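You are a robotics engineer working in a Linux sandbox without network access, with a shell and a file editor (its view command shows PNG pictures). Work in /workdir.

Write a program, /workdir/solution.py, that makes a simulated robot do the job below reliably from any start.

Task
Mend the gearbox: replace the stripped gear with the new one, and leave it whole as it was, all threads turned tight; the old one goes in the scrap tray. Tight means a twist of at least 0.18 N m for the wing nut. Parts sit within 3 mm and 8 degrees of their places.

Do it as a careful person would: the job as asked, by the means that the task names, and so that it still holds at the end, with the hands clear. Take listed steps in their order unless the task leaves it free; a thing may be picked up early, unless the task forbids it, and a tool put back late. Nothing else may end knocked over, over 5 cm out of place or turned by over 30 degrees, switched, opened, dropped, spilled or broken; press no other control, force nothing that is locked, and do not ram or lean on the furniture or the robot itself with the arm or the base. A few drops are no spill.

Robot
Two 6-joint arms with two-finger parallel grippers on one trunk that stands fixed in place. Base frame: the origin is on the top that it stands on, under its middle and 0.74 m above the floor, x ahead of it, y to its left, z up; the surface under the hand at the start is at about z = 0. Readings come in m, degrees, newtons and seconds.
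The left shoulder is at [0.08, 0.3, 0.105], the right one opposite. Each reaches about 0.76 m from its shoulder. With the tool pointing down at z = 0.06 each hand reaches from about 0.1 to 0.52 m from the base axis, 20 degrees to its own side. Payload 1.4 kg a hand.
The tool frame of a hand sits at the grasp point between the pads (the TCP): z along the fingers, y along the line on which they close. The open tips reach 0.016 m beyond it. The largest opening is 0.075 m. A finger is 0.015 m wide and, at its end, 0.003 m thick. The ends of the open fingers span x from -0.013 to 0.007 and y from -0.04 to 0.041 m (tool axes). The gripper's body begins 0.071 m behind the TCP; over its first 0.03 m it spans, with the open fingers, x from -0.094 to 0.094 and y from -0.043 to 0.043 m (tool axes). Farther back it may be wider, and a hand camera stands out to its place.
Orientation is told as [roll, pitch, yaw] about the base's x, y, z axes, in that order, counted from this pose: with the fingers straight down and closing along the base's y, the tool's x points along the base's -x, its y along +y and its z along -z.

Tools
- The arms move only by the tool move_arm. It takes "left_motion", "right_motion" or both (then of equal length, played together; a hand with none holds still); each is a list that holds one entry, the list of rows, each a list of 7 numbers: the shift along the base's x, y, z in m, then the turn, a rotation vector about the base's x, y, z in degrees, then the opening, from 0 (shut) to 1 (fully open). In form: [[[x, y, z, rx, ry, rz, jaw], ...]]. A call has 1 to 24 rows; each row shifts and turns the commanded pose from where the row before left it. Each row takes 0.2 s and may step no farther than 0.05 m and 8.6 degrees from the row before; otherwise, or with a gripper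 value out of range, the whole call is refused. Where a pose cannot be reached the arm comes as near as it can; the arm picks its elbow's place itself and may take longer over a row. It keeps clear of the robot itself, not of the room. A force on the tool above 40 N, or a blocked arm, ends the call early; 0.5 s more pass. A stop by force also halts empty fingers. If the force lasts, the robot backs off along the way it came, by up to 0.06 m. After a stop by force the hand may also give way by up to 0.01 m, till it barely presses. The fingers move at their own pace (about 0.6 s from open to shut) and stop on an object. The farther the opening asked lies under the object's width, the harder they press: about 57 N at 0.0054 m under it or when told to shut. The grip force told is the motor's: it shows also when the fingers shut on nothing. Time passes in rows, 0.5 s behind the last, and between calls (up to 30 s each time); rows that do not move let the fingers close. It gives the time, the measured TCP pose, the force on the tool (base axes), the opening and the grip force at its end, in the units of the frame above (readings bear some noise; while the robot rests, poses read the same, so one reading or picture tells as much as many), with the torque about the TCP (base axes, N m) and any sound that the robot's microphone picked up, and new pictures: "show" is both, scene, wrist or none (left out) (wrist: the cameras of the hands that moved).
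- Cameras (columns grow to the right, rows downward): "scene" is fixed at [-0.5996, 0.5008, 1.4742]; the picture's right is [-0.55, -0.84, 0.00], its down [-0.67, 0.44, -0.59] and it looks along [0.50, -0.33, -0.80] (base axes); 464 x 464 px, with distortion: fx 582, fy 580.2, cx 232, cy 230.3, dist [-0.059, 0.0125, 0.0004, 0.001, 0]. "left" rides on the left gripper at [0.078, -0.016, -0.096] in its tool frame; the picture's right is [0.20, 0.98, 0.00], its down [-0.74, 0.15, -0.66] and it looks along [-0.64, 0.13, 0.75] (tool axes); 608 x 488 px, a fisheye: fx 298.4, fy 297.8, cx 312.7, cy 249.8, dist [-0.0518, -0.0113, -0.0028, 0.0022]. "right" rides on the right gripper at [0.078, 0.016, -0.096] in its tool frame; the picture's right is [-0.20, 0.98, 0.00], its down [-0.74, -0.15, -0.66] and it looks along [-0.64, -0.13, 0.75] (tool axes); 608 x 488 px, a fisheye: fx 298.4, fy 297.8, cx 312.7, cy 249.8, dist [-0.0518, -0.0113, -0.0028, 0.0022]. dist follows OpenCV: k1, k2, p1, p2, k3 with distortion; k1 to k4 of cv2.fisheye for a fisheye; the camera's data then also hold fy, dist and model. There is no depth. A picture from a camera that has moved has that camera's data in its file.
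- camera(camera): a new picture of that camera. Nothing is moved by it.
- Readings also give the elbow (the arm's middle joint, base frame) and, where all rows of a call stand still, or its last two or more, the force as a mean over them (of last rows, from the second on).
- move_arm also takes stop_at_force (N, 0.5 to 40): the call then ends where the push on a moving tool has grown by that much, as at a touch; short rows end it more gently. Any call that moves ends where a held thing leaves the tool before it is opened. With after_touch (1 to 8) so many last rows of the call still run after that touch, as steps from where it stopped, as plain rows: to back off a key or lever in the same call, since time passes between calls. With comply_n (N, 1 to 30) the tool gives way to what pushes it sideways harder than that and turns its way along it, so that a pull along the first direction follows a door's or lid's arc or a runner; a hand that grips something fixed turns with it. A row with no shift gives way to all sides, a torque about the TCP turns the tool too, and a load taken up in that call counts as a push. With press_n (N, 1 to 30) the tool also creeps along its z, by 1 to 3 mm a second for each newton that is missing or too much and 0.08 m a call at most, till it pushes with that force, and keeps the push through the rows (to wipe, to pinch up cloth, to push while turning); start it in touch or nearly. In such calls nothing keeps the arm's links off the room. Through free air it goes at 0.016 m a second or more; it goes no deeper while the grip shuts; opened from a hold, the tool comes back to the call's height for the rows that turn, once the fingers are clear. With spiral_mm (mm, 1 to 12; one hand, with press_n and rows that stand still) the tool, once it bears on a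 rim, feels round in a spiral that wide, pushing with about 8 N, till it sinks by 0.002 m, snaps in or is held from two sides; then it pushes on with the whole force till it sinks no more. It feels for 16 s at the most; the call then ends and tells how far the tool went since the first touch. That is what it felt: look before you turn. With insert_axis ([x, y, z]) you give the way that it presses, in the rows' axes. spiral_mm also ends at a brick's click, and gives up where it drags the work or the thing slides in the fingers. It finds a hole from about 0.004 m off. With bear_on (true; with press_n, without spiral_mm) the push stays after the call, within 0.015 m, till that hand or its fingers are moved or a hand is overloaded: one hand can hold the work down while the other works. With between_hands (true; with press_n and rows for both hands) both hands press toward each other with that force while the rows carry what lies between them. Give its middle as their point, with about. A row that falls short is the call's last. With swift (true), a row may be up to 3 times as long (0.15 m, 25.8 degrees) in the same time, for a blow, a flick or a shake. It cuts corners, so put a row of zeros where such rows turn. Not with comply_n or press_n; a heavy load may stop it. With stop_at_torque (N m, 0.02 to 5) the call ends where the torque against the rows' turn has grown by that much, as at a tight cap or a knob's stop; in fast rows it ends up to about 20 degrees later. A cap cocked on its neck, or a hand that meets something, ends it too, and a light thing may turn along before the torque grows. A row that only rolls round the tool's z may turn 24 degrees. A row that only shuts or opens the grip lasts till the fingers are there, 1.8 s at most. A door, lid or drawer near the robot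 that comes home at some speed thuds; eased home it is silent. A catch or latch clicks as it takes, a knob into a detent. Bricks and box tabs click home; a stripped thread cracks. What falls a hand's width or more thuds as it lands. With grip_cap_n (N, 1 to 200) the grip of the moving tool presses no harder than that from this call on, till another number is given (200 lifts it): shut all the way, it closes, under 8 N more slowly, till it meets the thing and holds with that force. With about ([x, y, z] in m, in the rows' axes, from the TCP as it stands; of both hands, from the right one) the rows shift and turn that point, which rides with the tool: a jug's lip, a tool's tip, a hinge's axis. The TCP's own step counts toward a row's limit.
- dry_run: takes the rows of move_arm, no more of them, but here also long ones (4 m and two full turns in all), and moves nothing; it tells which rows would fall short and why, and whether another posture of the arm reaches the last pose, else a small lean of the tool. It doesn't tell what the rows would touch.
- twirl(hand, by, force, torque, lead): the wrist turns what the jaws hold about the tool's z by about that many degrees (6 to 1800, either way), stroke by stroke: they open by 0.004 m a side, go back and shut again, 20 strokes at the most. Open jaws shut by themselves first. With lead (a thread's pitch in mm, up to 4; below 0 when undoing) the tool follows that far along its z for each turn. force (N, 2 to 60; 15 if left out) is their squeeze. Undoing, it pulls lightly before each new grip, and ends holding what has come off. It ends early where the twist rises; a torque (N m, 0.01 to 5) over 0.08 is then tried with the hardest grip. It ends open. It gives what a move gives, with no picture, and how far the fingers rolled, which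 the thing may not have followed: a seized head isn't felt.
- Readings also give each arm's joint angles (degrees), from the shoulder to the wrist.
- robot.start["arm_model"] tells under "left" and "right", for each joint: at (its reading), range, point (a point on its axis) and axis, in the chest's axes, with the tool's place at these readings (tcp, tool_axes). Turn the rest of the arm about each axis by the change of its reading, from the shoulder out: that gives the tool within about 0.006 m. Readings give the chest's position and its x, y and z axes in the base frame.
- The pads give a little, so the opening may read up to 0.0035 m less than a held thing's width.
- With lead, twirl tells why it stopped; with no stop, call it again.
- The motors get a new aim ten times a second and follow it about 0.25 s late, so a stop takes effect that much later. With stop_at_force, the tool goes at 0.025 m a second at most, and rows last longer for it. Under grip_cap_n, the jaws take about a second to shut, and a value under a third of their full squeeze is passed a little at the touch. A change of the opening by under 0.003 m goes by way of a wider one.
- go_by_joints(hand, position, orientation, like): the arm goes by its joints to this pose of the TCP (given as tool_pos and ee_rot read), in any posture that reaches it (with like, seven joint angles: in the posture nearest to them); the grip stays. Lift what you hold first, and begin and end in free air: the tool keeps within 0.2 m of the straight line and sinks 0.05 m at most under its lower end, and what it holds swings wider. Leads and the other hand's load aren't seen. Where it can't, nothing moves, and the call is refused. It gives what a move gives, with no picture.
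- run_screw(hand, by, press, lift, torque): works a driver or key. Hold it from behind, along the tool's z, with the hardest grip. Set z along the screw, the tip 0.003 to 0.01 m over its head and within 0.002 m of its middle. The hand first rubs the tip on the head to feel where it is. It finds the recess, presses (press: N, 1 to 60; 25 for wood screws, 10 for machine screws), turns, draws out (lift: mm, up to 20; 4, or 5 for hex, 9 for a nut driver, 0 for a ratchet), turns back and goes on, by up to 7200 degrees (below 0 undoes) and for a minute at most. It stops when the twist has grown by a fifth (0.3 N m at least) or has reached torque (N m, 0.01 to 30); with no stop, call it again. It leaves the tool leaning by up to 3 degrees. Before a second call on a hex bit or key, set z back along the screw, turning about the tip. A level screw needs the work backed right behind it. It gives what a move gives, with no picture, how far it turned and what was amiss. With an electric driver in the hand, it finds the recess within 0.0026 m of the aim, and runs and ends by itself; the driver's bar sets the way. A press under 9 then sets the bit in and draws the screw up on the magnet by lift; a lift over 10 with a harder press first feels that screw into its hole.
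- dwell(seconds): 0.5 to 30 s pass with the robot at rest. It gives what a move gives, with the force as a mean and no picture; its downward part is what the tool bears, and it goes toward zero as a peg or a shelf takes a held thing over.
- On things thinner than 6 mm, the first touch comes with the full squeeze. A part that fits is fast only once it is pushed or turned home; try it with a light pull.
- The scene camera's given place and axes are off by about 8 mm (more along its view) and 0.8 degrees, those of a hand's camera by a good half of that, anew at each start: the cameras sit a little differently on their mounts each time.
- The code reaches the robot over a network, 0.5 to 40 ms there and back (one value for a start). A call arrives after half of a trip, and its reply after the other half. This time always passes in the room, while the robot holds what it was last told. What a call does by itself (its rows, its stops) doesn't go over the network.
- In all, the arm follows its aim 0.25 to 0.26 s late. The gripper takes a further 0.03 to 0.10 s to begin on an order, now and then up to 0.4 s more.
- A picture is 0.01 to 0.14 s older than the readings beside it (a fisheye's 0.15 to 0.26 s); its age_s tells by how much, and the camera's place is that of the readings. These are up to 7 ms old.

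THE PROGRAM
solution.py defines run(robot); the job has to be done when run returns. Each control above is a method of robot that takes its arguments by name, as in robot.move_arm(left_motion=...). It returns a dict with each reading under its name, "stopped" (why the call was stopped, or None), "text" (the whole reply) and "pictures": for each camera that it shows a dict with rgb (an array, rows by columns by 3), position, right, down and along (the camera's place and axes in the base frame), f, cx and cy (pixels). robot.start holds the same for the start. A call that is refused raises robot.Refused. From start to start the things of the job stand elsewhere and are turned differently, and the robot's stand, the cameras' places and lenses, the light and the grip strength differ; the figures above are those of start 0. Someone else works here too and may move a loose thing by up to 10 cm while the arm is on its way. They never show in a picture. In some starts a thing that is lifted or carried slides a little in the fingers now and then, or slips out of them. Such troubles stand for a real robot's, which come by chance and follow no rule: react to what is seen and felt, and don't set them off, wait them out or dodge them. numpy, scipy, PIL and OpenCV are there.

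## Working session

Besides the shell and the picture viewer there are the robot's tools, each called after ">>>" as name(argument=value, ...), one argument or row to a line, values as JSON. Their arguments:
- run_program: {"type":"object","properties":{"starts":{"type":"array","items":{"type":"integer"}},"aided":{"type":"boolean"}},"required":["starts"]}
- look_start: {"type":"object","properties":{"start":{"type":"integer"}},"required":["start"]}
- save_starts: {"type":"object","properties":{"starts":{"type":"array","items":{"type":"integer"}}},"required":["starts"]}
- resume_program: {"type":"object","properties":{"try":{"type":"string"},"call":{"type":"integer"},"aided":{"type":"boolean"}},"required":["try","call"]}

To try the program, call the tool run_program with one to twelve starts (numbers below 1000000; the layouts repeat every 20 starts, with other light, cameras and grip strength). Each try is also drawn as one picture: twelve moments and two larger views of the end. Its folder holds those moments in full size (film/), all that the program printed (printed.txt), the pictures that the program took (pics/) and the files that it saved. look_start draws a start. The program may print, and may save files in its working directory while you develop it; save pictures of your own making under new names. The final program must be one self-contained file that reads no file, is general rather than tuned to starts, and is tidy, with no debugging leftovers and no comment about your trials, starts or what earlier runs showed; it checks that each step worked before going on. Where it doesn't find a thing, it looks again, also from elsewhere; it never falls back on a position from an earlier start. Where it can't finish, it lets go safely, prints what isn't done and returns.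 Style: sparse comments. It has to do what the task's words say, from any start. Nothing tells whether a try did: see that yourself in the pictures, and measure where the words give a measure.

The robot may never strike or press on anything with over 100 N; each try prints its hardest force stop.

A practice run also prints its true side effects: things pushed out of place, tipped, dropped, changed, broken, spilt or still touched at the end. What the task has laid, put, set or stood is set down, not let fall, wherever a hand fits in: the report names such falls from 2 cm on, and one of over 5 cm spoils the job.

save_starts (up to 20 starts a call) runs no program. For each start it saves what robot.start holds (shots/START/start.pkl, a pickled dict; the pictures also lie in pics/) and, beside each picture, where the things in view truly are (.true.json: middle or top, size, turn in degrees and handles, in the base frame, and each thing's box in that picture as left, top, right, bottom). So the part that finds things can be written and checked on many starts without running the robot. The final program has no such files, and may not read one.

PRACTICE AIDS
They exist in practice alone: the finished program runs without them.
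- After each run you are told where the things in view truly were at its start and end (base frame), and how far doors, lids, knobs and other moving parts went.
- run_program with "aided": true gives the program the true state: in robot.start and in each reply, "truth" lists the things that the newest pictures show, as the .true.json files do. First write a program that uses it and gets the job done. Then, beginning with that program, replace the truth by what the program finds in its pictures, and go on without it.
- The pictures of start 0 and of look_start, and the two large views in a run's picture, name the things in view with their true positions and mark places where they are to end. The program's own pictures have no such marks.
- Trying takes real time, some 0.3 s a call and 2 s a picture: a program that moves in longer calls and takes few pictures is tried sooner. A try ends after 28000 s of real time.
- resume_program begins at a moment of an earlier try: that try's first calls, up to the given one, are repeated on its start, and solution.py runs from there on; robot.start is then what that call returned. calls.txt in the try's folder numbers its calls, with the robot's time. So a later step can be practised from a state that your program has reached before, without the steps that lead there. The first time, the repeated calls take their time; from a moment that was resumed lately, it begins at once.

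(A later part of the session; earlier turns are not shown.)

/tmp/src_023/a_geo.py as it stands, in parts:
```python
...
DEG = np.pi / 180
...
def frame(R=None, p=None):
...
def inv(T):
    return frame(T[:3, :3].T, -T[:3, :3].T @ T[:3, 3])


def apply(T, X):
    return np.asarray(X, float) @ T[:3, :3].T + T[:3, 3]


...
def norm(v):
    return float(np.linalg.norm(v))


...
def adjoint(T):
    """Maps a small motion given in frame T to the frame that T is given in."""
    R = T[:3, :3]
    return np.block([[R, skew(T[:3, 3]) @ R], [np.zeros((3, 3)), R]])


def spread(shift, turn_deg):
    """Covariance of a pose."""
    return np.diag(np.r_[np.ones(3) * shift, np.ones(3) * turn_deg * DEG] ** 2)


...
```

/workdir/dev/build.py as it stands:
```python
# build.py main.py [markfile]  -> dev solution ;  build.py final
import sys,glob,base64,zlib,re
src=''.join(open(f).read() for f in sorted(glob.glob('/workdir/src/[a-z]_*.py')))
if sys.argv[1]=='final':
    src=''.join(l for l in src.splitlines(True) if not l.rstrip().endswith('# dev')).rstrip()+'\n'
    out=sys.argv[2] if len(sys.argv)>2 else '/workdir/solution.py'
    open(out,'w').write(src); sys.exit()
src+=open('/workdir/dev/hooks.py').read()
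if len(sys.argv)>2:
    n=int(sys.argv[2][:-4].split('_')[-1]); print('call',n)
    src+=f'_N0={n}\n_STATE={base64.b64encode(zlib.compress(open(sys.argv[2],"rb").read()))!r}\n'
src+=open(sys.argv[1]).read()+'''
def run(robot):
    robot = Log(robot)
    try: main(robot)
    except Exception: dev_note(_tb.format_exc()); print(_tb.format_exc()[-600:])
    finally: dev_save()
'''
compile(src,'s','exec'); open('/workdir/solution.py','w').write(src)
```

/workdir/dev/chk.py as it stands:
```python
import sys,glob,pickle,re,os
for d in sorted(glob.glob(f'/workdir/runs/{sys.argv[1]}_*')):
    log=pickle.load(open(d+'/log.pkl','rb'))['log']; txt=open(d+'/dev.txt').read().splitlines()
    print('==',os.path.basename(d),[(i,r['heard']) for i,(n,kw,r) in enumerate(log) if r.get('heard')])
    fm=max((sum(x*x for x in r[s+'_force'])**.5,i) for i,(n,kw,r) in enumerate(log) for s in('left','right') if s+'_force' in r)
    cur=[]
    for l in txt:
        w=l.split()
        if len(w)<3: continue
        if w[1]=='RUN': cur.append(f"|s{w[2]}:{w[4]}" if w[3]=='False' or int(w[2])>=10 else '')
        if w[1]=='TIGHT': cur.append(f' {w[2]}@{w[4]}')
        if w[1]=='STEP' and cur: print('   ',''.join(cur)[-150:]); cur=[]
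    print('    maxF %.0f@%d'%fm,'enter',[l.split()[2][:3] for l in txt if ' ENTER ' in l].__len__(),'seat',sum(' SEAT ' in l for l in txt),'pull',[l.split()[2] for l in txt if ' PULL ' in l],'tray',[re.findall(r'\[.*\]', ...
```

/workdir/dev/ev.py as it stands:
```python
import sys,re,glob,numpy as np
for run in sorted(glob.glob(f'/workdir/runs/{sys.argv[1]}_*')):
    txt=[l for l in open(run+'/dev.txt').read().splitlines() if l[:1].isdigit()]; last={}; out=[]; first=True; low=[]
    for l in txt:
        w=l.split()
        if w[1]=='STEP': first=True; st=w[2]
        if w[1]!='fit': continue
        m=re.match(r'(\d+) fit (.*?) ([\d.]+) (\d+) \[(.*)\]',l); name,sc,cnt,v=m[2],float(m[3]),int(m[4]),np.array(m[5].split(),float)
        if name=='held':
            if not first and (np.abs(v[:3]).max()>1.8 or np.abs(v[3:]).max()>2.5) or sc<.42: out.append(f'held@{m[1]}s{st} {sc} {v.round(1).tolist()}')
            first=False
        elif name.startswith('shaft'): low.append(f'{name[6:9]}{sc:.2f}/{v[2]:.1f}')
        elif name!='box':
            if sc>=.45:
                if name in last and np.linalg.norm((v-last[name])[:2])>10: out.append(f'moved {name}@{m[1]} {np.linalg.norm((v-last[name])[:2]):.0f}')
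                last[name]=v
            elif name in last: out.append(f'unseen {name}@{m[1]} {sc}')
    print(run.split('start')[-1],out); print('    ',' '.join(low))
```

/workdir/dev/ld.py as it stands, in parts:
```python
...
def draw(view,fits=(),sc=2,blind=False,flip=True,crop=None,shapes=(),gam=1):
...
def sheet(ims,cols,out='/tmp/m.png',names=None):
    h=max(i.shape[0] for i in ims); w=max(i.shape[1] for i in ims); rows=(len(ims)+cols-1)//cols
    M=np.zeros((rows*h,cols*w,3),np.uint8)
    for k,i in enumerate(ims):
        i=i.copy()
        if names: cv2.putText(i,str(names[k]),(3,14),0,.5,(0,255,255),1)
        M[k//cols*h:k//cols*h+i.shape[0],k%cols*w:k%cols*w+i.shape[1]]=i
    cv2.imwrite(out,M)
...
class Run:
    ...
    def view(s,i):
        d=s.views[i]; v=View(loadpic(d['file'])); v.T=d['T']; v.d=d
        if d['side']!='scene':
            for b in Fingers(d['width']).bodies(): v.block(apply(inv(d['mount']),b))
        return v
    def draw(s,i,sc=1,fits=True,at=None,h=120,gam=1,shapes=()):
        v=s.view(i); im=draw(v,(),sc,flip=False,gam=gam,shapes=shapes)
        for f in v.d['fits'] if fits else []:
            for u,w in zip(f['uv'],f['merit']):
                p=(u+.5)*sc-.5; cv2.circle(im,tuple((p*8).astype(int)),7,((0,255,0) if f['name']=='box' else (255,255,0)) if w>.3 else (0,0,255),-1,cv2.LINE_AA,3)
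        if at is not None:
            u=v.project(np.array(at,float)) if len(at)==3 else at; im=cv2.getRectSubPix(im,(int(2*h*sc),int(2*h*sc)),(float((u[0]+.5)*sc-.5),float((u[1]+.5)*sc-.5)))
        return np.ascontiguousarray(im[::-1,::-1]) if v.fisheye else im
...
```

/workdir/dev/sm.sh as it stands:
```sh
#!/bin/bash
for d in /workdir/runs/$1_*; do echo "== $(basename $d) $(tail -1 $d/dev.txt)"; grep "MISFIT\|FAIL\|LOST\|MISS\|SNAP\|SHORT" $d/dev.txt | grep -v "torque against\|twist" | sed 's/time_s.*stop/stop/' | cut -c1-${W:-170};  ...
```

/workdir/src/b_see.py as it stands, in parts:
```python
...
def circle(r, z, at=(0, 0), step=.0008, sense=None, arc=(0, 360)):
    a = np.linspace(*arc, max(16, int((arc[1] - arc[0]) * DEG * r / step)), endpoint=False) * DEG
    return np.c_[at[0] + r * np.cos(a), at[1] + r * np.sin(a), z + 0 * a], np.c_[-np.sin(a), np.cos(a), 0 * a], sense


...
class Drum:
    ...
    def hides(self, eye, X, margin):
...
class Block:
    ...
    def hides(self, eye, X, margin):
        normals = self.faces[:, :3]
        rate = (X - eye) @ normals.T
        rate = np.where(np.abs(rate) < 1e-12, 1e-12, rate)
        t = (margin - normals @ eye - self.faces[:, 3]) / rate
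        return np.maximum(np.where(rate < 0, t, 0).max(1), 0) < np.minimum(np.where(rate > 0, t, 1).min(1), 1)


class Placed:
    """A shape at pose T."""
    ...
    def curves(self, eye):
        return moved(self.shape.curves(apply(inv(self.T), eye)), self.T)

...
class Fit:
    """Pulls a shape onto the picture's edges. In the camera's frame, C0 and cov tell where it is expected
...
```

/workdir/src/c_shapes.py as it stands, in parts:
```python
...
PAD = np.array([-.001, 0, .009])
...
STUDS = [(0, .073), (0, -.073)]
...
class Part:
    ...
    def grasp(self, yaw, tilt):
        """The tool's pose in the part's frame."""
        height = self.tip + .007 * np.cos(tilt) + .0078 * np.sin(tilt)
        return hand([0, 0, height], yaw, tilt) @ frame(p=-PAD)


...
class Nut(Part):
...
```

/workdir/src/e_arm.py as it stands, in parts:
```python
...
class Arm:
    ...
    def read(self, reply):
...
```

```bash
cd /workdir; cp -r src /tmp/src_024; cp -r src /workdir/dev/src_024; dev/sm.sh 024; python dev/chk.py 024; grep -h TOUCH runs/024_*/dev.txt | awk '{printf "%s ",$3}'; echo; python dev/ev.py 024 | cut -c1-220
```

```text
== 024_start81 569 real 1714 sim 978.8
409 SHORT stopped in row 14 (left hand): the torque grew by the amount asked; the commanded pose is now the measured one
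520 SHORT stopped in row 18 (left hand): the torque grew by the amount asked; the commanded pose is now the measured one
561 SNAP [-0.2  0.2 92.3 -0.2 -0.   0.6] [-3.8, 1.6, -5.5] [([0.31, 0.1, 0.108], -85.0, 0)]
== 024_start82 591 real 1778 sim 985.7
429 SHORT stopped in row 14 (left hand): the torque grew by the amount asked; the commanded pose is now the measured one
505 SHORT stopped in row 9 (left hand): the torque grew by the amount asked; the commanded pose is now the measured one
547 SHORT stopped in row 13 (left hand): the torque grew by the amount asked; the commanded pose is now the measured one
583 SNAP [-0.7 -0.2 92.7  0.1 -0.   0.6] [-3.2, 0.6, -5.1] [([0.31, 0.1, 0.108], -88.0, 0)]
== 024_start84 578 real 1776 sim 1004.2
438 SHORT stopped in row 24 (right hand): the torque grew by the amount asked; the commanded pose is now the measured one
528 SHORT stopped in row 13 (left hand): the torque grew by the amount asked; the commanded pose is now the measured one
570 SNAP [-0.2  0.2 91.9 -0.2  0.3  0.1] [0.6, 0.1, -4.2] [([0.31, -0.05, 0.108], -90.0, 0)]
== 024_start85 560 real 1704 sim 981.0
414 SHORT stopped in row 14 (left hand): the torque grew by the amount asked; the commanded pose is now the measured one
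483 SHORT stopped in row 20 (left hand): the torque grew by the amount asked; the commanded pose is now the measured one
512 SHORT stopped in row 16 (left hand): the torque grew by the amount asked; the commanded pose is now the measured one
552 SNAP [-0.2 -1.  91.9  0.4  1.1  0.1] [2.2, -2.3, -3.4] [([0.26, 0.1, 0.108], -90.0, 2)]
== 024_start88 574 real 1672 sim 966.1
395 SHORT stopped in row 19 (left hand): the torque grew by the amount asked; the commanded pose is now the measured one
439 SHORT stopped in row 14 (left hand): the torque grew by the amount asked; the commanded pose is now the measured one
523 SHORT stopped in row 16 (left hand): the torque grew by the amount asked; the commanded pose is now the measured one
566 SNAP [-0.3 -0.8 92.9  0.2 -0.2  0. ] [-3.9, 2.2, -4.8] [([0.36, 0.1, 0.108], -87.0, 0)]
== 024_start90 559 real 1700 sim 963.4
417 SHORT stopped in row 24 (right hand): the torque grew by the amount asked; the commanded pose is now the measured one
510 SHORT stopped in row 14 (left hand): the torque grew by the amount asked; the commanded pose is now the measured one
551 SNAP [ 0.3  0.9 92.5  0.6  0.1 -0.2] [-2.5, -1.5, -4.8] [([0.31, -0.05, 0.108], -88.0, 0)]
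== 024_start92 568 real 1715 sim 985.4
404 SHORT stopped in row 14 (left hand): the torque grew by the amount asked; the commanded pose is now the measured one
515 SHORT stopped in row 17 (left hand): the torque grew by the amount asked; the commanded pose is now the measured one
560 SNAP [-0.4 -0.6 92.7  0.   0.1  0.3] [-6.0, 1.5, -4.8] [([0.31, 0.1, 0.108], -89.0, 0)]
== 024_start93 566 real 1721 sim 980.2
427 SHORT stopped in row 5 (right hand): the torque grew by the amount asked; the commanded pose is now the measured one
512 SHORT stopped in row 15 (left hand): the torque grew by the amount asked; the commanded pose is now the measured one
558 SNAP [-0.6 -0.6 92.7 -0.7 -0.3  0.4] [-5.4, 5.5, -6.3] [([0.31, 0.0, 0.108], -92.0, 1)]
== 024_start95 539 real 1643 sim 941.1
405 SHORT stopped in row 15 (left hand): the torque grew by the amount asked; the commanded pose is now the measured one
492 SHORT stopped in row 18 (left hand): the torque grew by the amount asked; the commanded pose is now the measured one
531 SNAP [ 0.3 -0.8 92.2 -0.3 -0.1  1.6] [-4.5, 2.1, -4.8] [([0.36, 0.1, 0.108], -84.0, 0)]
== 024_start96 546 real 1676 sim 952.0
411 SHORT stopped in row 3 (right hand): the torque grew by the amount asked; the commanded pose is now the measured one
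498 SHORT stopped in row 15 (left hand): the torque grew by the amount asked; the commanded pose is now the measured one
538 SNAP [ 0.2 -1.1 92.4  0.7  1.1 -0.7] [-0.1, -0.9, -1.1] [([0.31, 0.05, 0.108], -91.0, 2)]
== 024_start97 627 real 1880 sim 1070.6
482 SHORT stopped in row 3 (right hand): the torque grew by the amount asked; the commanded pose is now the measured one
569 SHORT stopped in row 14 (left hand): the torque grew by the amount asked; the commanded pose is now the measured one
619 SNAP [-1.2 -1.  92.8 -0.4  0.  -0.3] [-2.3, 3.6, -4.0] [([0.26, 0.0, 0.108], -90.0, 1)]
== 024_start99 547 real 1679 sim 949.0
422 SHORT stopped in row 3 (right hand): the torque grew by the amount asked; the commanded pose is now the measured one
500 SHORT stopped in row 15 (left hand): the torque grew by the amount asked; the commanded pose is now the measured one
539 SNAP [-0.6 -1.1 91.8  0.9  1.  -2.7] [-3.2, 0.2, -3.8] [([0.31, 0.05, 0.108], -91.0, 2)]
== 024_start81 [(40, 'pop'), (559, 'snap')]
    |s10:-0.14 0.12@-2 0.13@-5 0.22@-9 0.22@-13 0.27@-16 0.35@-20 0.42@-24
    |s10:-0.14 0.14@-42 0.17@-46 0.24@-50 0.32@-53 0.35@-57 0.37@-61 0.43@-65
    maxF 17@340 enter 4 seat 4 pull ['14.8', '16.5', '0.9', '7.7', '8.3', '0.6'] tray ['[ 0.0111 -0.3216]', '[ 0.0111 -0.3219]']
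== 024_start82 [(42, 'pop'), (581, 'snap')]
    |s10:-0.2 0.18@-5 0.2@-9 0.26@-13 0.32@-16 0.32@-20 0.42@-24
    02@-70 0.07@-74 0.09@-77 0.04@-82 0.0@-86 0.02@-90 0.05@-94 0.03@-98 0.01@-102|s10:-0.15 0.11@-12 0.12@-16 0.2@-20 0.23@-23 0.26@-27 0.33@-30 0.41@-34
    maxF 15@581 enter 4 seat 4 pull ['14.4', '14.4', '1.6', '2.1'] tray ['[ 0.0099 -0.3198]', '[ 0.0174 -0.322 ]']
== 024_start84 [(44, 'pop'), (568, 'snap')]
    |s10:-0.13 0.06@-82 0.17@-85 0.18@-89 0.24@-93 0.28@-97 0.29@-100|s11:-0.29 0.1@82 0.3@79 0.39@76
    |s10:-0.14 0.11@3 0.14@0 0.23@-4 0.21@-8 0.29@-11 0.34@-15 0.39@-18
    maxF 16@311 enter 4 seat 4 pull ['17.8', '16.6', '2.1', '1.3'] tray ['[ 0.011  -0.3217]', '[ 0.0107 -0.3209]']
== 024_start85 [(40, 'pop'), (550, 'snap')]
    |s10:-0.15 0.13@-2 0.16@-6 0.2@-9 0.2@-13 0.24@-17 0.33@-21 0.42@-25
    @-67 0.06@-72 0.1@-75 0.09@-79 0.03@-83 0.05@-88 0.09@-91 0.05@-95 0.08@-100 0.06@-104|s10:-0.18 0.17@-23 0.18@-27 0.25@-31 0.35@-34 0.38@-38 0.45@-42
    maxF 19@350 enter 4 seat 4 pull ['14.7', '15.0', '1.3', '1.2'] tray ['[ 0.0108 -0.3204]', '[ 0.0149 -0.3219]']
== 024_start88 [(42, 'pop'), (564, 'snap')]
     -0.01@-70 -0.01@-74 0.03@-79 -0.02@-83 0.01@-87 0.05@-90 -0.0@-95 -0.02@-99 0.01@-103|s10:-0.15 0.15@-10 0.24@-14 0.21@-17 0.29@-21 0.34@-25 0.43@-28
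    |s10:-0.15 0.08@-20 0.15@-24 0.2@-28 0.23@-31 0.27@-35 0.37@-39 0.38@-43 0.45@-46
    maxF 16@564 enter 4 seat 4 pull ['13.0', '12.5', '1.0', '1.1'] tray ['[ 0.0114 -0.3202]', '[ 0.0174 -0.3221]']
== 024_start90 [(44, 'pop'), (549, 'snap')]
    |s10:-0.17 0.12@-88 0.21@-92 0.22@-96 0.28@-99|s11:-0.17 0.23@82 0.3@79 0.32@75 0.42@72
    |s10:-0.17 0.18@-3 0.21@-7 0.28@-10 0.29@-14 0.39@-18
    maxF 18@549 enter 4 seat 4 pull ['15.5', '16.2', '1.8', '0.6'] tray ['[ 0.0088 -0.3204]', '[ 0.0082 -0.3212]']
== 024_start92 [(41, 'pop'), (558, 'snap')]
    |s10:-0.21 0.13@-3 0.13@-7 0.25@-11 0.31@-15 0.33@-18 0.37@-22 0.42@-25
    |s10:-0.19 0.21@-31 0.24@-35 0.31@-39 0.38@-42 0.43@-46
    maxF 17@558 enter 5 seat 4 pull ['16.1', '16.4', '0.8', '8.6', '9.2', '0.6'] tray ['[ 0.0101 -0.3221]', '[ 0.0101 -0.3228]']
== 024_start93 [(45, 'pop'), (554, 'snap')]
    |s10:0.05|s11:-0.26 0.17@71 0.2@67 0.25@63 0.32@60 0.39@56
    |s10:-0.18 0.17@-10 0.24@-13 0.25@-17 0.32@-21 0.36@-24 0.42@-28
    maxF 16@556 enter 5 seat 4 pull ['9.5', '15.2', '1.1', '0.8'] tray ['[ 0.0098 -0.3204]', '[ 0.0129 -0.3215]']
== 024_start95 [(42, 'pop'), (529, 'snap')]
    |s10:-0.15 0.1@-2 0.11@-6 0.14@-9 0.18@-13 0.26@-17 0.34@-21 0.37@-24 0.4@-28
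    |s10:-0.17 0.15@-45 0.21@-49 0.27@-53 0.32@-57 0.38@-61 0.41@-64
    maxF 19@529 enter 4 seat 4 pull ['13.4', '14.3', '0.6', '0.4'] tray ['[ 0.0099 -0.3199]', '[ 0.0109 -0.3211]']
== 024_start96 [(42, 'pop'), (536, 'snap')]
    |s10:0.12|s11:-0.14 0.09@85 0.11@81 0.14@77 0.23@73 0.25@70 0.3@66 0.36@62 0.4@58
    |s10:-0.19 0.16@-11 0.2@-15 0.22@-18 0.3@-22 0.32@-26 0.36@-29 0.44@-33
    maxF 17@347 enter 4 seat 4 pull ['15.2', '14.0', '1.0', '0.3'] tray ['[ 0.0105 -0.3197]', '[ 0.0146 -0.3212]']
== 024_start97 [(44, 'pop'), (617, 'snap')]
    |s10:0.05|s11:-0.17 0.12@80 0.16@76 0.2@72 0.27@69 0.3@65 0.37@61 0.42@58
    |s10:-0.17 0.16@-7 0.18@-11 0.24@-14 0.32@-18 0.34@-22 0.38@-25
    maxF 16@287 enter 5 seat 4 pull ['13.0', '14.4', '6.8', '6.6', '5.9', '7.3', '8.1', '-1.1', '0.9'] tray ['[ 0.0084 -0.3213]', '[ 0.0117 -0.3222]']
== 024_start99 [(40, 'pop'), (537, 'snap')]
    |s10:0.13|s11:-0.23 0.18@85 0.18@81 0.23@77 0.28@74 0.33@70 0.39@66
    |s10:-0.15 0.1@-9 0.12@-13 0.2@-17 0.24@-20 0.32@-24 0.21@-28 0.36@-31 0.4@-35
    maxF 19@360 enter 4 seat 4 pull ['15.2', '16.1', '0.6', '-0.2'] tray ['[ 0.0107 -0.321 ]', '[ 0.0136 -0.3221]']
-5.6 -5.4 -2.4 -6.4 -5.5 -2.3 -2.5 -1.6 -3.1 -8.7 -6.2 -7.4 -3.3 -1.7 -2.1 -0.9 -2.9 -3.7 -2.9 -2.2 -2.3 -3.1 -2.2 -2.5 -3.1 -3.6 -3.1 -2.6 -1.8 -1.7 -2.7 -1.3 -1.3 -2.3 -2.4 -3.3 -2.8 
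81 ['unseen tray@32 0.22', 'unseen tray@32 0.0', 'unseen tray@32 0.01', 'unseen tray@32 0.01', 'unseen tray@32 0.02', 'held@246s6 0.53 [0.0, 0.3, -3.6, -0.2, -0.3, 1.9]']
     new0.70/1.6 bea0.79/0.4 cov0.57/0.0 sec0.76/0.1 fir0.64/-0.3 cap0.87/0.2
82 ['unseen tray@32 0.3', 'unseen tray@32 0.0', 'unseen tray@32 0.01', 'unseen tray@32 0.0', 'unseen tray@32 0.03', 'held@268s6 0.48 [3.5, 1.7, 0.5, -1.5, 3.3, -0.2]', 'held@277s6 0.63 [-3.3, -1.1, -0.3, 1.1, -2.9, 0.7]'
     new0.69/1.8 bea0.79/0.3 cov0.59/-0.4 sec0.71/0.1 fir0.65/0.1 cap0.89/-0.1
84 ['unseen tray@34 0.0', 'unseen tray@34 0.01', 'unseen tray@34 0.0', 'unseen tray@34 0.01', 'held@48s0 0.85 [4.2, 3.3, -1.2, -2.1, 2.6, 0.0]', 'moved new gear@269 137']
     new0.70/0.3 bea0.76/0.3 cov0.57/-1.0 sec0.58/0.0 fir0.66/0.1 cap0.77/-0.4
85 ['unseen tray@32 0.05', 'unseen tray@32 0.01', 'unseen tray@32 0.03', 'unseen tray@32 0.05', 'unseen tray@32 0.02', 'held@316s8 0.59 [-2.0, -0.6, 0.7, 0.5, -0.6, 0.1]', 'unseen second wing nut@343 0.44', 'unseen secon
     new0.76/1.2 bea0.76/-0.1 cov0.69/0.3 sec0.80/0.1 fir0.68/0.2 cap0.79/-0.1
88 ['unseen tray@32 0.28', 'unseen tray@32 0.01', 'unseen tray@32 0.05', 'unseen tray@32 0.01', 'unseen tray@32 0.01', 'unseen cap@540 0.07', 'unseen cap@542 0.07', 'moved cap@542 57']
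     new0.83/1.0 bea0.83/0.3 cov0.61/-0.9 sec0.69/0.2 fir0.65/0.8 cap0.90/-0.1
90 ['unseen tray@34 0.0', 'unseen tray@34 0.0', 'unseen tray@34 0.0', 'unseen tray@34 0.0']
     new0.76/0.6 bea0.79/0.1 cov0.59/-0.4 sec0.55/0.3 fir0.65/-0.5 cap0.78/-0.1
92 ['unseen tray@32 0.23', 'unseen tray@32 0.0', 'unseen tray@32 0.01', 'unseen tray@32 0.0', 'unseen tray@32 0.02', 'held@249s6 0.54 [1.9, 1.0, -0.1, -0.9, 1.6, 0.1]']
     new0.76/1.6 bea0.80/0.4 cov0.58/0.1 sec0.75/0.1 fir0.64/-0.3 cap0.88/-0.2
93 ['unseen tray@34 0.01', 'unseen tray@34 0.0', 'unseen tray@34 0.0', 'unseen tray@34 0.0', 'unseen tray@34 0.0', 'held@547s11 0.89 [3.4, -3.8, -0.2, 2.6, 2.4, 0.0]']
     new0.71/0.9 bea0.79/-0.1 cov0.58/-0.2 sec0.34/-0.1 fir0.65/-0.5 cap0.88/0.0
95 ['unseen tray@32 0.25', 'unseen tray@32 0.01', 'unseen tray@32 0.06', 'unseen tray@32 0.0', 'unseen tray@32 0.03']
     new0.77/1.1 bea0.80/0.4 cov0.62/-0.1 sec0.75/0.6 fir0.46/-0.3 cap0.90/-0.1
96 ['unseen tray@32 0.0', 'unseen tray@32 0.03', 'unseen tray@32 0.0', 'unseen tray@32 0.02', 'held@46s0 0.87 [4.0, -3.5, -0.3, 2.5, 2.8, 0.0]', 'held@538s11 0.86 [1.8, -1.2, 0.2, 1.0, 1.4, -0.0]']
     new0.68/0.8 bea0.79/0.0 cov0.55/-0.3 sec0.41/0.1 fir0.65/-0.6 cap0.89/0.3
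97 ['moved tray@34 13', 'unseen tray@34 0.0', 'unseen tray@34 0.0', 'unseen tray@34 0.08', 'unseen tray@34 0.0', 'unseen tray@34 0.02', 'held@49s0 0.81 [3.1, -3.8, -0.8, 2.4, 1.9, -0.0]']
     new0.65/1.2 bea0.74/0.6 cov0.60/-0.4 sec0.58/0.1 fir0.62/-0.3 cap0.87/0.3
99 ['unseen tray@32 0.0', 'unseen tray@32 0.0', 'unseen tray@32 0.0', 'unseen tray@32 0.01', 'unseen second wing nut@352 0.13', 'unseen second wing nut@355 0.09', 'moved second wing nut@355 70']
     new0.73/1.0 bea0.79/0.7 cov0.59/-0.3 sec0.60/-0.4 fir0.66/-0.2 cap0.90/0.0
```

```bash
cd /workdir; python dev/build.py final /tmp/final_024.py; cat > dev/nut.py <<'E'
import sys,glob,pickle,re,os,numpy as np
np.set_printoptions(precision=1,suppress=True,linewidth=200)
for d in sorted(glob.glob(f'/workdir/runs/{sys.argv[1]}_*')):
    log=pickle.load(open(d+'/log.pkl','rb'))['log']; txt=open(d+'/dev.txt').read().splitlines()
    t0={t['name']:t for t in log[0][2]['truth']}; G=np.array(t0['spline cap']['centre'][:2])
    step=None; out=[]
    for l in txt:
        w=l.split()
        if len(w)<3: continue
        if w[1]=='STEP':
            step=int(w[2])
            if step in(9,10): out.append(f'\n   nut{step}')
        if step in (9,10):
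            if w[1]=='TOUCH': out.append(f'T{w[2]}')
            if w[1]=='dip':
                r=log[int(w[0])][2]; stud=G+[0,-.073 if step==9 else .073]
                side='left' if 'left_motion' in log[int(w[0])][1] else 'right'
                ns=[t for t in r.get('truth',[]) if t['name']=='wing nut']
                e=np.array(re.findall(r'\[(.*?)\]',l)[0].split(),float)
                if ns:
                    t=min(ns,key=lambda t:np.linalg.norm(np.array(t['centre'][:2])-stud)); p=(np.array(t['centre'][:2])-stud)*1e3
                    h=np.radians(48); fwd=np.array([np.cos(h),np.sin(h)]); lat=np.array([-fwd[1],fwd[0]])
                    out.append(f"{side[0]} true f{p@fwd:.1f} l{p@lat:.1f} z{t['centre'][2]*1e3:.0f} t{t['tilt']} model f{-e[:2]@fwd:.1f} l{-e[:2]@lat:.1f} z{-e[2]:.1f}")
                else: out.append('?')
            if w[1]=='PULL': out.append('OK' if float(w[2])<4 else 'miss\n          ')
    print(os.path.basename(d),' '.join(out))
E
python dev/nut.py 024
```

```text
024_start81 
   nut9 T-5.4 l true f-0.0 l-0.0 z79 t0 model f0.2 l1.3 z-0.0 OK 
   nut10 T-2.4 l true f1.3 l-2.9 z79 t1 model f0.7 l-0.0 z0.7 miss
           l true f3.4 l-2.3 z79 t1 model f0.6 l-0.0 z0.1 miss
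           l true f-1.6 l-2.8 z79 t2 model f-0.5 l-0.2 z1.0 OK
024_start82 
   nut9 T-5.5 l true f-0.0 l-0.0 z79 t0 model f0.9 l1.5 z-0.5 OK 
   nut10 T-2.3 l true f0.0 l0.0 z79 t0 model f-0.0 l0.9 z0.2 OK
024_start84 
   nut9 T-1.6 r true f0.0 l0.0 z79 t0 model f0.3 l0.7 z-1.6 OK 
   nut10 T-3.1 l true f0.0 l0.0 z79 t0 model f-0.4 l1.0 z-0.2 OK
024_start85 
   nut9 T-6.2 l true f-0.0 l-0.0 z79 t0 model f-0.9 l0.1 z0.0 OK 
   nut10 T-7.4 l true f0.0 l0.0 z79 t0 model f-2.1 l-0.1 z0.4 OK
024_start88 
   nut9 T-1.7 l true f-0.0 l-0.0 z79 t0 model f0.3 l0.6 z-0.4 OK 
   nut10 T-2.1 l true f0.0 l0.0 z79 t0 model f-1.1 l1.3 z0.5 OK
024_start90 
   nut9 T-2.9 r true f0.0 l0.0 z79 t0 model f0.6 l1.7 z-0.6 OK 
   nut10 T-3.7 l true f0.0 l0.0 z79 t0 model f0.8 l2.2 z0.1 OK
024_start92 
   nut9 T-2.2 l true f-0.0 l-0.0 z79 t0 model f2.1 l0.0 z-1.7 OK 
   nut10 T-2.3 l true f2.8 l-0.1 z79 t2 model f1.1 l0.4 z1.1 miss
           l true f4.2 l-0.2 z79 t2 model f-1.0 l-0.5 z1.1 miss
           l true f0.0 l0.0 z79 t0 model f-0.6 l0.4 z0.9 OK
024_start93 
   nut9 T-2.2 r true f0.0 l0.0 z79 t0 model f-0.1 l-0.5 z-1.3 OK 
   nut10 T-2.5 l true f0.0 l0.0 z79 t0 model f-0.0 l0.5 z0.1 OK
024_start95 
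   nut9 T-3.6 l true f-0.0 l-0.0 z79 t0 model f1.5 l-0.0 z-0.6 OK 
   nut10 T-3.1 l true f0.0 l0.0 z79 t0 model f1.0 l0.7 z0.3 OK
024_start96 
   nut9 T-1.8 r true f-0.0 l-0.0 z79 t0 model f-0.6 l-0.5 z-0.3 OK 
   nut10 T-1.7 l true f0.0 l0.0 z79 t0 model f-0.4 l-0.6 z0.2 OK
024_start97 
   nut9 T-1.3 r true f5.0 l0.4 z79 t2 model f-0.4 l0.9 z-0.0 miss
           r true f6.4 l0.4 z79 t1 model f-0.7 l0.5 z-0.6 miss
           r true f2.8 l-0.1 z79 t1 model f0.3 l-0.2 z-0.2 miss
           r true f4.2 l-0.2 z79 t1 model f-0.3 l-0.1 z-0.2 miss
           r true f7.8 l0.3 z79 t1 model f0.0 l0.4 z-1.7 miss
           r true f0.0 l0.0 z79 t0 model f0.3 l-0.4 z0.5 OK 
   nut10 T-1.3 l true f0.0 l0.0 z79 t0 model f0.3 l1.3 z-0.6 OK
024_start99 
   nut9 T-2.4 T-3.3 r true f-0.0 l-0.0 z79 t0 model f-0.8 l0.8 z-0.4 OK 
   nut10 T-2.8 l true f-1.6 l-2.8 z80 t2 model f0.1 l-0.6 z2.0 OK
```

```bash
cd /workdir; cat > /tmp/t.py <<'E'
exec(open('/workdir/dev/ld.py').read())
ims=[];names=[]
nut=Nut('n',np.eye(4)); hold0=inv(nut.grasp(np.pi/2,12*DEG))
for s,step in ((97,9),(97,10),(92,10),(81,10),(96,9),(85,10)):
    R=Run(f'024_start{s}'); txt=open(R.dir+'/dev.txt').read().splitlines()
    st=None
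    for l in txt:
        w=l.split()
        if len(w)>2 and w[1]=='STEP': st=int(w[2])
        if len(w)>2 and st==step and w[1]=='view': last=int(w[2])
        if len(w)>2 and st==step and w[1]=='dip': break
    i=last-1; v=R.view(i); C=inv(v.d['mount'])@hold0; T=v.T@C
    X=np.vstack([c[0][::2] for c in nut.curves(inv(C)[:3,3])]); X=X[~Placed(nut,np.eye(4)).hides(inv(C)[:3,3],X,-.0003)]
    ims+= [R.draw(i,sc=4,fits=False,at=T[:3,3]+[0,0,.008],h=45,gam=.7),R.draw(i,sc=4,fits=False,at=T[:3,3]+[0,0,.008],h=45,gam=.7,shapes=[apply(T,X)])]; names+=[f'{s} {step}']*2
sheet(ims,4,names=names)
E
python /tmp/t.py
```

```text
(no output)
```

View /tmp/m.png

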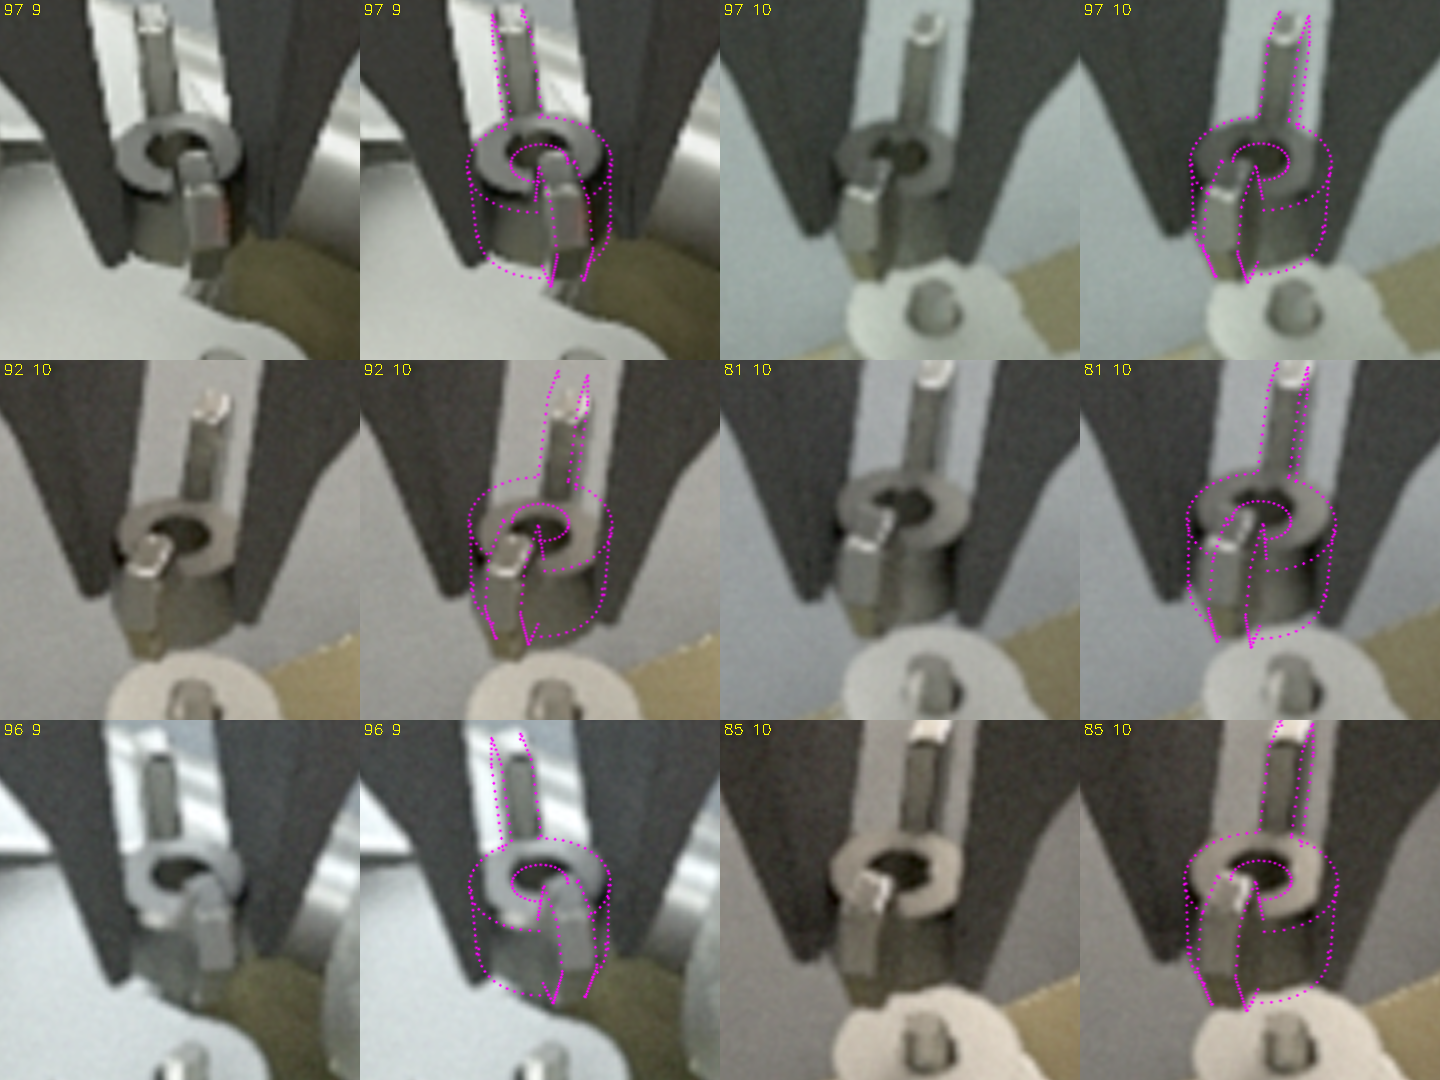

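```bash
cd /workdir; cat > /tmp/t.py <<'E'
exec(open('/workdir/dev/ld.py').read())
np.set_printoptions(precision=1,suppress=True)
nut=Nut('n',np.eye(4)); hold0=inv(nut.grasp(np.pi/2,12*DEG))
for d in sorted(glob.glob('/workdir/runs/024_*')):
  R=Run(d); txt=open(R.dir+'/dev.txt').read().splitlines()
  G=np.array({t['name']:t for t in R.log[0][2]['truth']}['spline cap']['centre'][:2])
  for step in (9,10):
    st=None
    for l in txt:
        w=l.split()
        if len(w)>2 and w[1]=='STEP': st=int(w[2])
        if len(w)>2 and st==step and w[1]=='view': last=int(w[2])
        if len(w)>2 and st==step and w[1]=='dip': break
    out=[]
    for i in (last-1,last):
        v=R.view(i); C=inv(v.d['mount'])@hold0; T=v.T@C
        ns=[np.array(t['centre'])-[*G,0] for t in v.d['truth'] if t['name']=='wing nut']
        p=min(ns,key=lambda p:norm(p-T[:3,3]))-[0,0,.0093]
        tool=v.T@inv(v.d['mount'])
        f=max((Fit(v,nut,C,adjoint(inv(hold0)@frame(p=PAD))@spread([.002,.0004,.002],[1,4,3])@adjoint(inv(hold0)@frame(p=PAD)).T,(),s) for s in ((2,1.2,1.2),(8,5,3,2,1.2))),key=lambda f:f.score)
        bx=[g['score'] for g in v.d['fits'] if g['name']=='box']
        out.append(f"true {(apply(inv(tool),p)-hold0[:3,3])*1e3} fit {((v.d['mount']@f.C)[:3,3]-hold0[:3,3])*1e3} {f.score:.2f} box {bx[0]:.2f}")
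    print(os.path.basename(d)[9:],step,v.d['side'][0],' | '.join(out))
E
python /tmp/t.py
```

```text
81 9 l true [-1.  -1.9  0.3] fit [-1.1 -0.1 -1. ] 0.56 box 0.60 | true [-1.3 -1.2 -0.3] fit [-1.1 -0.1 -0.9] 0.58 box 0.53
81 10 l true [-2.1 -3.1  0.4] fit [-0.8 -0.  -1.3] 0.61 box 0.49 | true [-2.1 -3.7  0.5] fit [-0.7  0.1 -1.4] 0.59 box 0.39
82 9 l true [-2.1 -2.7 -1.3] fit [-1.   0.1 -1.6] 0.57 box 0.65 | true [-0.5 -1.8 -1.9] fit [-1.   0.  -1.6] 0.55 box 0.43
82 10 l true [-1.5 -2.   0.3] fit [-0.7  0.1 -1.6] 0.59 box 0.52 | true [-1.9 -1.6 -0.1] fit [-0.7  0.1 -1.8] 0.58 box 0.51
84 9 r true [-0.8 -1.1 -0.2] fit [ 0.4 -0.1 -0.7] 0.65 box 0.58 | true [ 0.2 -0.4  0. ] fit [ 0.5 -0.  -0.8] 0.60 box 0.50
84 10 l true [ 0.7 -2.4  0.8] fit [-0.   0.1 -0.9] 0.62 box 0.52 | true [ 0.2 -1.2  0.7] fit [ 0.1  0.1 -0.9] 0.58 box 0.48
85 9 l true [-3.  -2.  -0.4] fit [-2.  -0.  -1.4] 0.66 box 0.63 | true [-2.8 -0.9 -0.4] fit [-2.   0.  -1.5] 0.67 box 0.57
85 10 l true [-1.1 -3.3  0. ] fit [-0.7  0.1 -1.1] 0.63 box 0.67 | true [-1.2 -1.4 -0.2] fit [-0.7  0.1 -1.2] 0.63 box 0.57
88 9 l true [-0.7 -1.4 -1.2] fit [-0.1  0.1 -1.6] 0.64 box 0.64 | true [-0.7 -1.3 -0.7] fit [ 0.1  0.1 -1.7] 0.63 box 0.51
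88 10 l true [-1.4 -2.8  0.9] fit [ 0.2 -0.  -0.7] 0.61 box 0.55 | true [-0.6 -2.2  1.2] fit [ 0.3 -0.  -0.7] 0.59 box 0.28
90 9 r true [-1.3 -1.   0. ] fit [-0.1 -0.1 -1.1] 0.57 box 0.54 | true [ 0.2 -0.4 -0.8] fit [-0.  -0.1 -1.4] 0.64 box 0.54
90 10 l true [ 0.5 -2.7 -0.2] fit [-0.1  0.  -1.3] 0.56 box 0.50 | true [ 1.4 -2.9 -0. ] fit [ 0.1 -0.  -1.3] 0.58 box 0.40
92 9 l true [ 2.6 -0.7 -1.1] fit [ 1.6  0.1 -0.4] 0.64 box 0.66 | true [ 2.7  0.  -1.7] fit [ 1.9  0.1 -0.6] 0.59 box 0.67
92 10 l true [-0.7 -2.3  3.5] fit [ 1.2 -0.2  0.8] 0.59 box 0.51 | true [-0.6 -1.1  4. ] fit [ 1.  -0.1  1. ] 0.59 box 0.49
93 9 r true [-3.7 -0.2 -0.3] fit [-0.3 -0.1 -1. ] 0.63 box 0.66 | true [-2.3 -0.2  0.3] fit [-0.2 -0.1 -0.9] 0.61 box 0.53
93 10 l true [-1.2 -1.6  0.4] fit [-0.4  0.  -1. ] 0.61 box 0.49 | true [-1.4 -0.7  0.5] fit [-0.6  0.  -0.8] 0.54 box 0.45
95 9 l true [-0.5 -0.  -0.8] fit [-1.   0.  -1.1] 0.60 box 0.67 | true [-1.2 -0.3 -0.4] fit [-0.9  0.  -1.1] 0.60 box 0.65
95 10 l true [-2.4 -2.5  0.3] fit [-0.9  0.1 -0.8] 0.59 box 0.53 | true [-1.3 -1.7  0.2] fit [-0.6  0.  -0.8] 0.59 box 0.43
96 9 r true [-2.3  0.2 -1. ] fit [-0.6 -0.1 -1.2] 0.55 box 0.61 | true [-1.   0.3 -0.6] fit [-0.5  0.  -1.3] 0.61 box 0.56
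96 10 l true [-1.1 -1.4  1.9] fit [-0.6 -0.  -0.4] 0.67 box 0.44 | true [-1.  -0.8  1.7] fit [-0.6 -0.  -0.4] 0.64 box 0.40
97 9 r true [-3.5 -0.3 -0.3] fit [-1.  -0.  -0.9] 0.59 box 0.58 | true [-1.8 -0.  -0.3] fit [-1.1 -0.1 -0.9] 0.58 box 0.53
97 10 l true [-0.1 -2.3 -0.7] fit [-0.2  0.1 -0.7] 0.59 box 0.49 | true [-0.3 -2.1 -1. ] fit [-0.   0.1 -0.9] 0.55 box 0.38
99 9 r true [-2.4  0.2 -0.4] fit [-0.8 -0.2 -1.2] 0.62 box 0.58 | true [-2.4 -0.4  0.2] fit [-1.  -0.  -1.4] 0.64 box 0.53
99 10 l true [-2.3 -1.7  1.7] fit [-1.1 -0.1 -0.3] 0.63 box 0.46 | true [-0.3 -1.7  2. ] fit [-1.  -0.1 -0.4] 0.63 box 0.23
```

```bash
cd /workdir; cat > /tmp/t.py <<'E'
exec(open('/workdir/dev/ld.py').read())
ims=[];names=[]
for s,step in ((81,10),(90,10),(97,9)):
    R=Run(f'024_start{s}'); txt=open(R.dir+'/dev.txt').read().splitlines()
    st=None
    for l in txt:
        w=l.split()
        if len(w)>2 and w[1]=='STEP': st=int(w[2])
        if len(w)>2 and st==step and w[1]=='view': last=int(w[2])
        if len(w)>2 and st==step and w[1]=='dip': break
    at=STUDS[10-step]
    ims.append(R.draw(last-1,sc=1.25,gam=.7,shapes=[circle(.003,.07,at)[0]])); names+=[f'{s} {step}']
    ims.append(R.draw(last-1,sc=5,at=[*at,.07],h=61,gam=.7,shapes=[circle(.003,.07,at)[0]])); names+=[f'{s} {step}']
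sheet(ims[:4],2,names=names)
E
python /tmp/t.py
```

```text
(no output)
```

View /tmp/m.png

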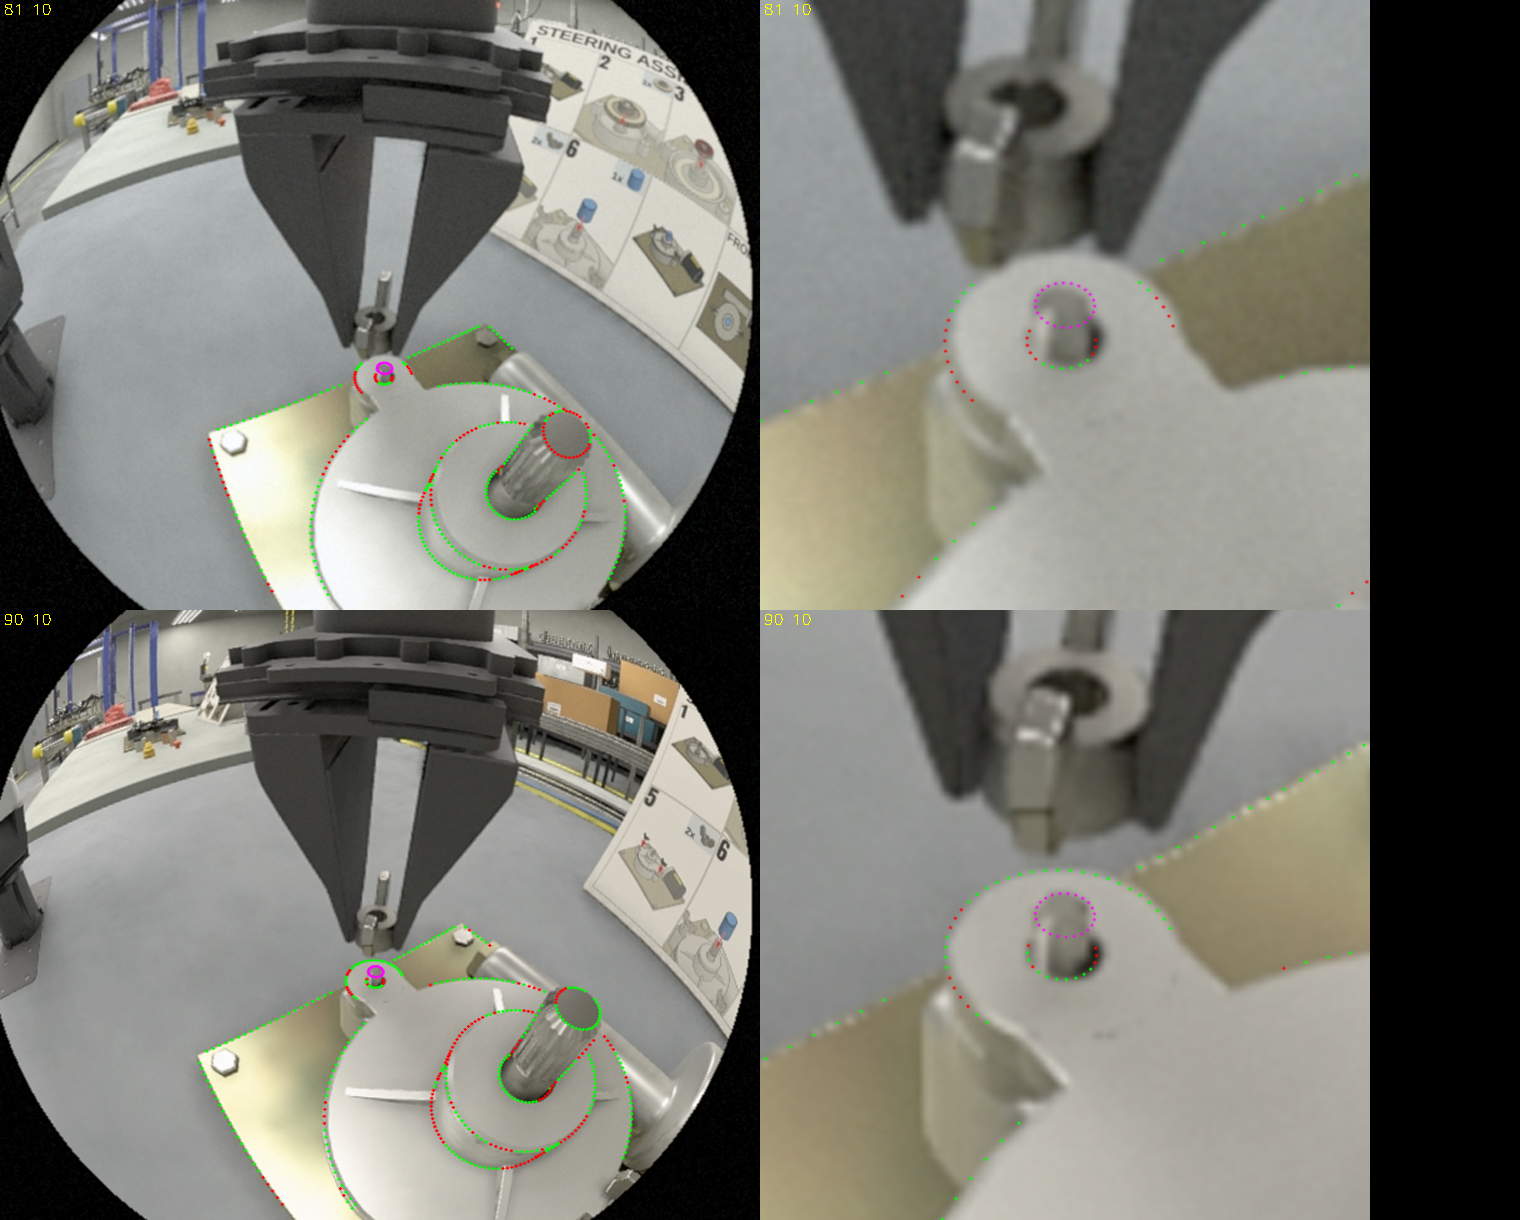

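```bash
cd /workdir; cat > /tmp/t.py <<'E'
exec(open('/workdir/dev/ld.py').read())
ims=[];names=[]
nut=Nut('n',np.eye(4)); hold0=inv(nut.grasp(np.pi/2,12*DEG))
for s,step in ((81,10),(90,10),(88,10),(97,9)):
    R=Run(f'024_start{s}'); txt=open(R.dir+'/dev.txt').read().splitlines()
    G=np.array({t['name']:t for t in R.log[0][2]['truth']}['spline cap']['centre'][:2])
    st=None
    for l in txt:
        w=l.split()
        if len(w)>2 and w[1]=='STEP': st=int(w[2])
        if len(w)>2 and st==step and w[1]=='view': last=int(w[2])
        if len(w)>2 and st==step and w[1]=='dip': break
    at=STUDS[10-step]
    for i in (last-1,last):
        v=R.view(i); T=v.T@inv(v.d['mount'])@hold0
        t=min((t for t in v.d['truth'] if t['name']=='wing nut'),key=lambda t:norm(np.array(t['centre'])-[*G,0]-T[:3,3]))
        p=np.array(t['centre'])-[*G,0]; print(s,t,T[:3,3],v.T[:3,3])
        ims.append(R.draw(i,sc=4,at=[*at,.08],h=45,gam=.7,fits=False,shapes=[circle(.003,.07,at)[0],circle(.0032,p[2]+.0014,p[:2])[0]])); names+=[f'{s} {step}']
sheet(ims,4,names=names)
E
python /tmp/t.py
```

```text
81 {'name': 'wing nut', 'centre': [0.308, 0.173, 0.096], 'size': [0.038, 0.016, 0.02], 'yaw': -134.0, 'tilt': 2, 'foot_top_z': [0.085, 0.107]} [-0.0058  0.0733  0.0867] [-0.056  -0.0075  0.1852]
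81 {'name': 'wing nut', 'centre': [0.312, 0.171, 0.086], 'size': [0.038, 0.016, 0.02], 'yaw': -134.0, 'tilt': 2, 'foot_top_z': [0.075, 0.097]} [-0.0022  0.0717  0.0768] [-0.0526 -0.0094  0.1751]
90 {'name': 'wing nut', 'centre': [0.312, 0.023, 0.095], 'size': [0.038, 0.016, 0.02], 'yaw': -138.0, 'tilt': 1, 'foot_top_z': [0.085, 0.105]} [0.0006 0.0754 0.0856] [-0.066  -0.0039  0.1819]
90 {'name': 'wing nut', 'centre': [0.313, 0.022, 0.087], 'size': [0.038, 0.016, 0.02], 'yaw': -138.0, 'tilt': 0, 'foot_top_z': [0.077, 0.097]} [0.0021 0.0751 0.0779] [-0.0649 -0.0043  0.1739]
88 {'name': 'wing nut', 'centre': [0.362, 0.176, 0.094], 'size': [0.038, 0.016, 0.02], 'yaw': -132.0, 'tilt': 1, 'foot_top_z': [0.084, 0.105]} [-0.0011  0.0768  0.0853] [-0.0567 -0.008   0.1833]
88 {'name': 'wing nut', 'centre': [0.362, 0.176, 0.086], 'size': [0.038, 0.016, 0.02], 'yaw': -132.0, 'tilt': 1, 'foot_top_z': [0.076, 0.097]} [-0.0001  0.0768  0.0778] [-0.0548 -0.0093  0.1751]
97 {'name': 'wing nut', 'centre': [0.265, -0.064, 0.097], 'size': [0.038, 0.016, 0.02], 'yaw': -133.0, 'tilt': 1, 'foot_top_z': [0.086, 0.107]} [ 0.0025 -0.0662  0.0867] [-0.0772 -0.1305  0.1833]
97 {'name': 'wing nut', 'centre': [0.265, -0.064, 0.09], 'size': [0.038, 0.016, 0.02], 'yaw': -133.0, 'tilt': 2, 'foot_top_z': [0.079, 0.1]} [ 0.0039 -0.0652  0.0799] [-0.0762 -0.1303  0.1757]
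```

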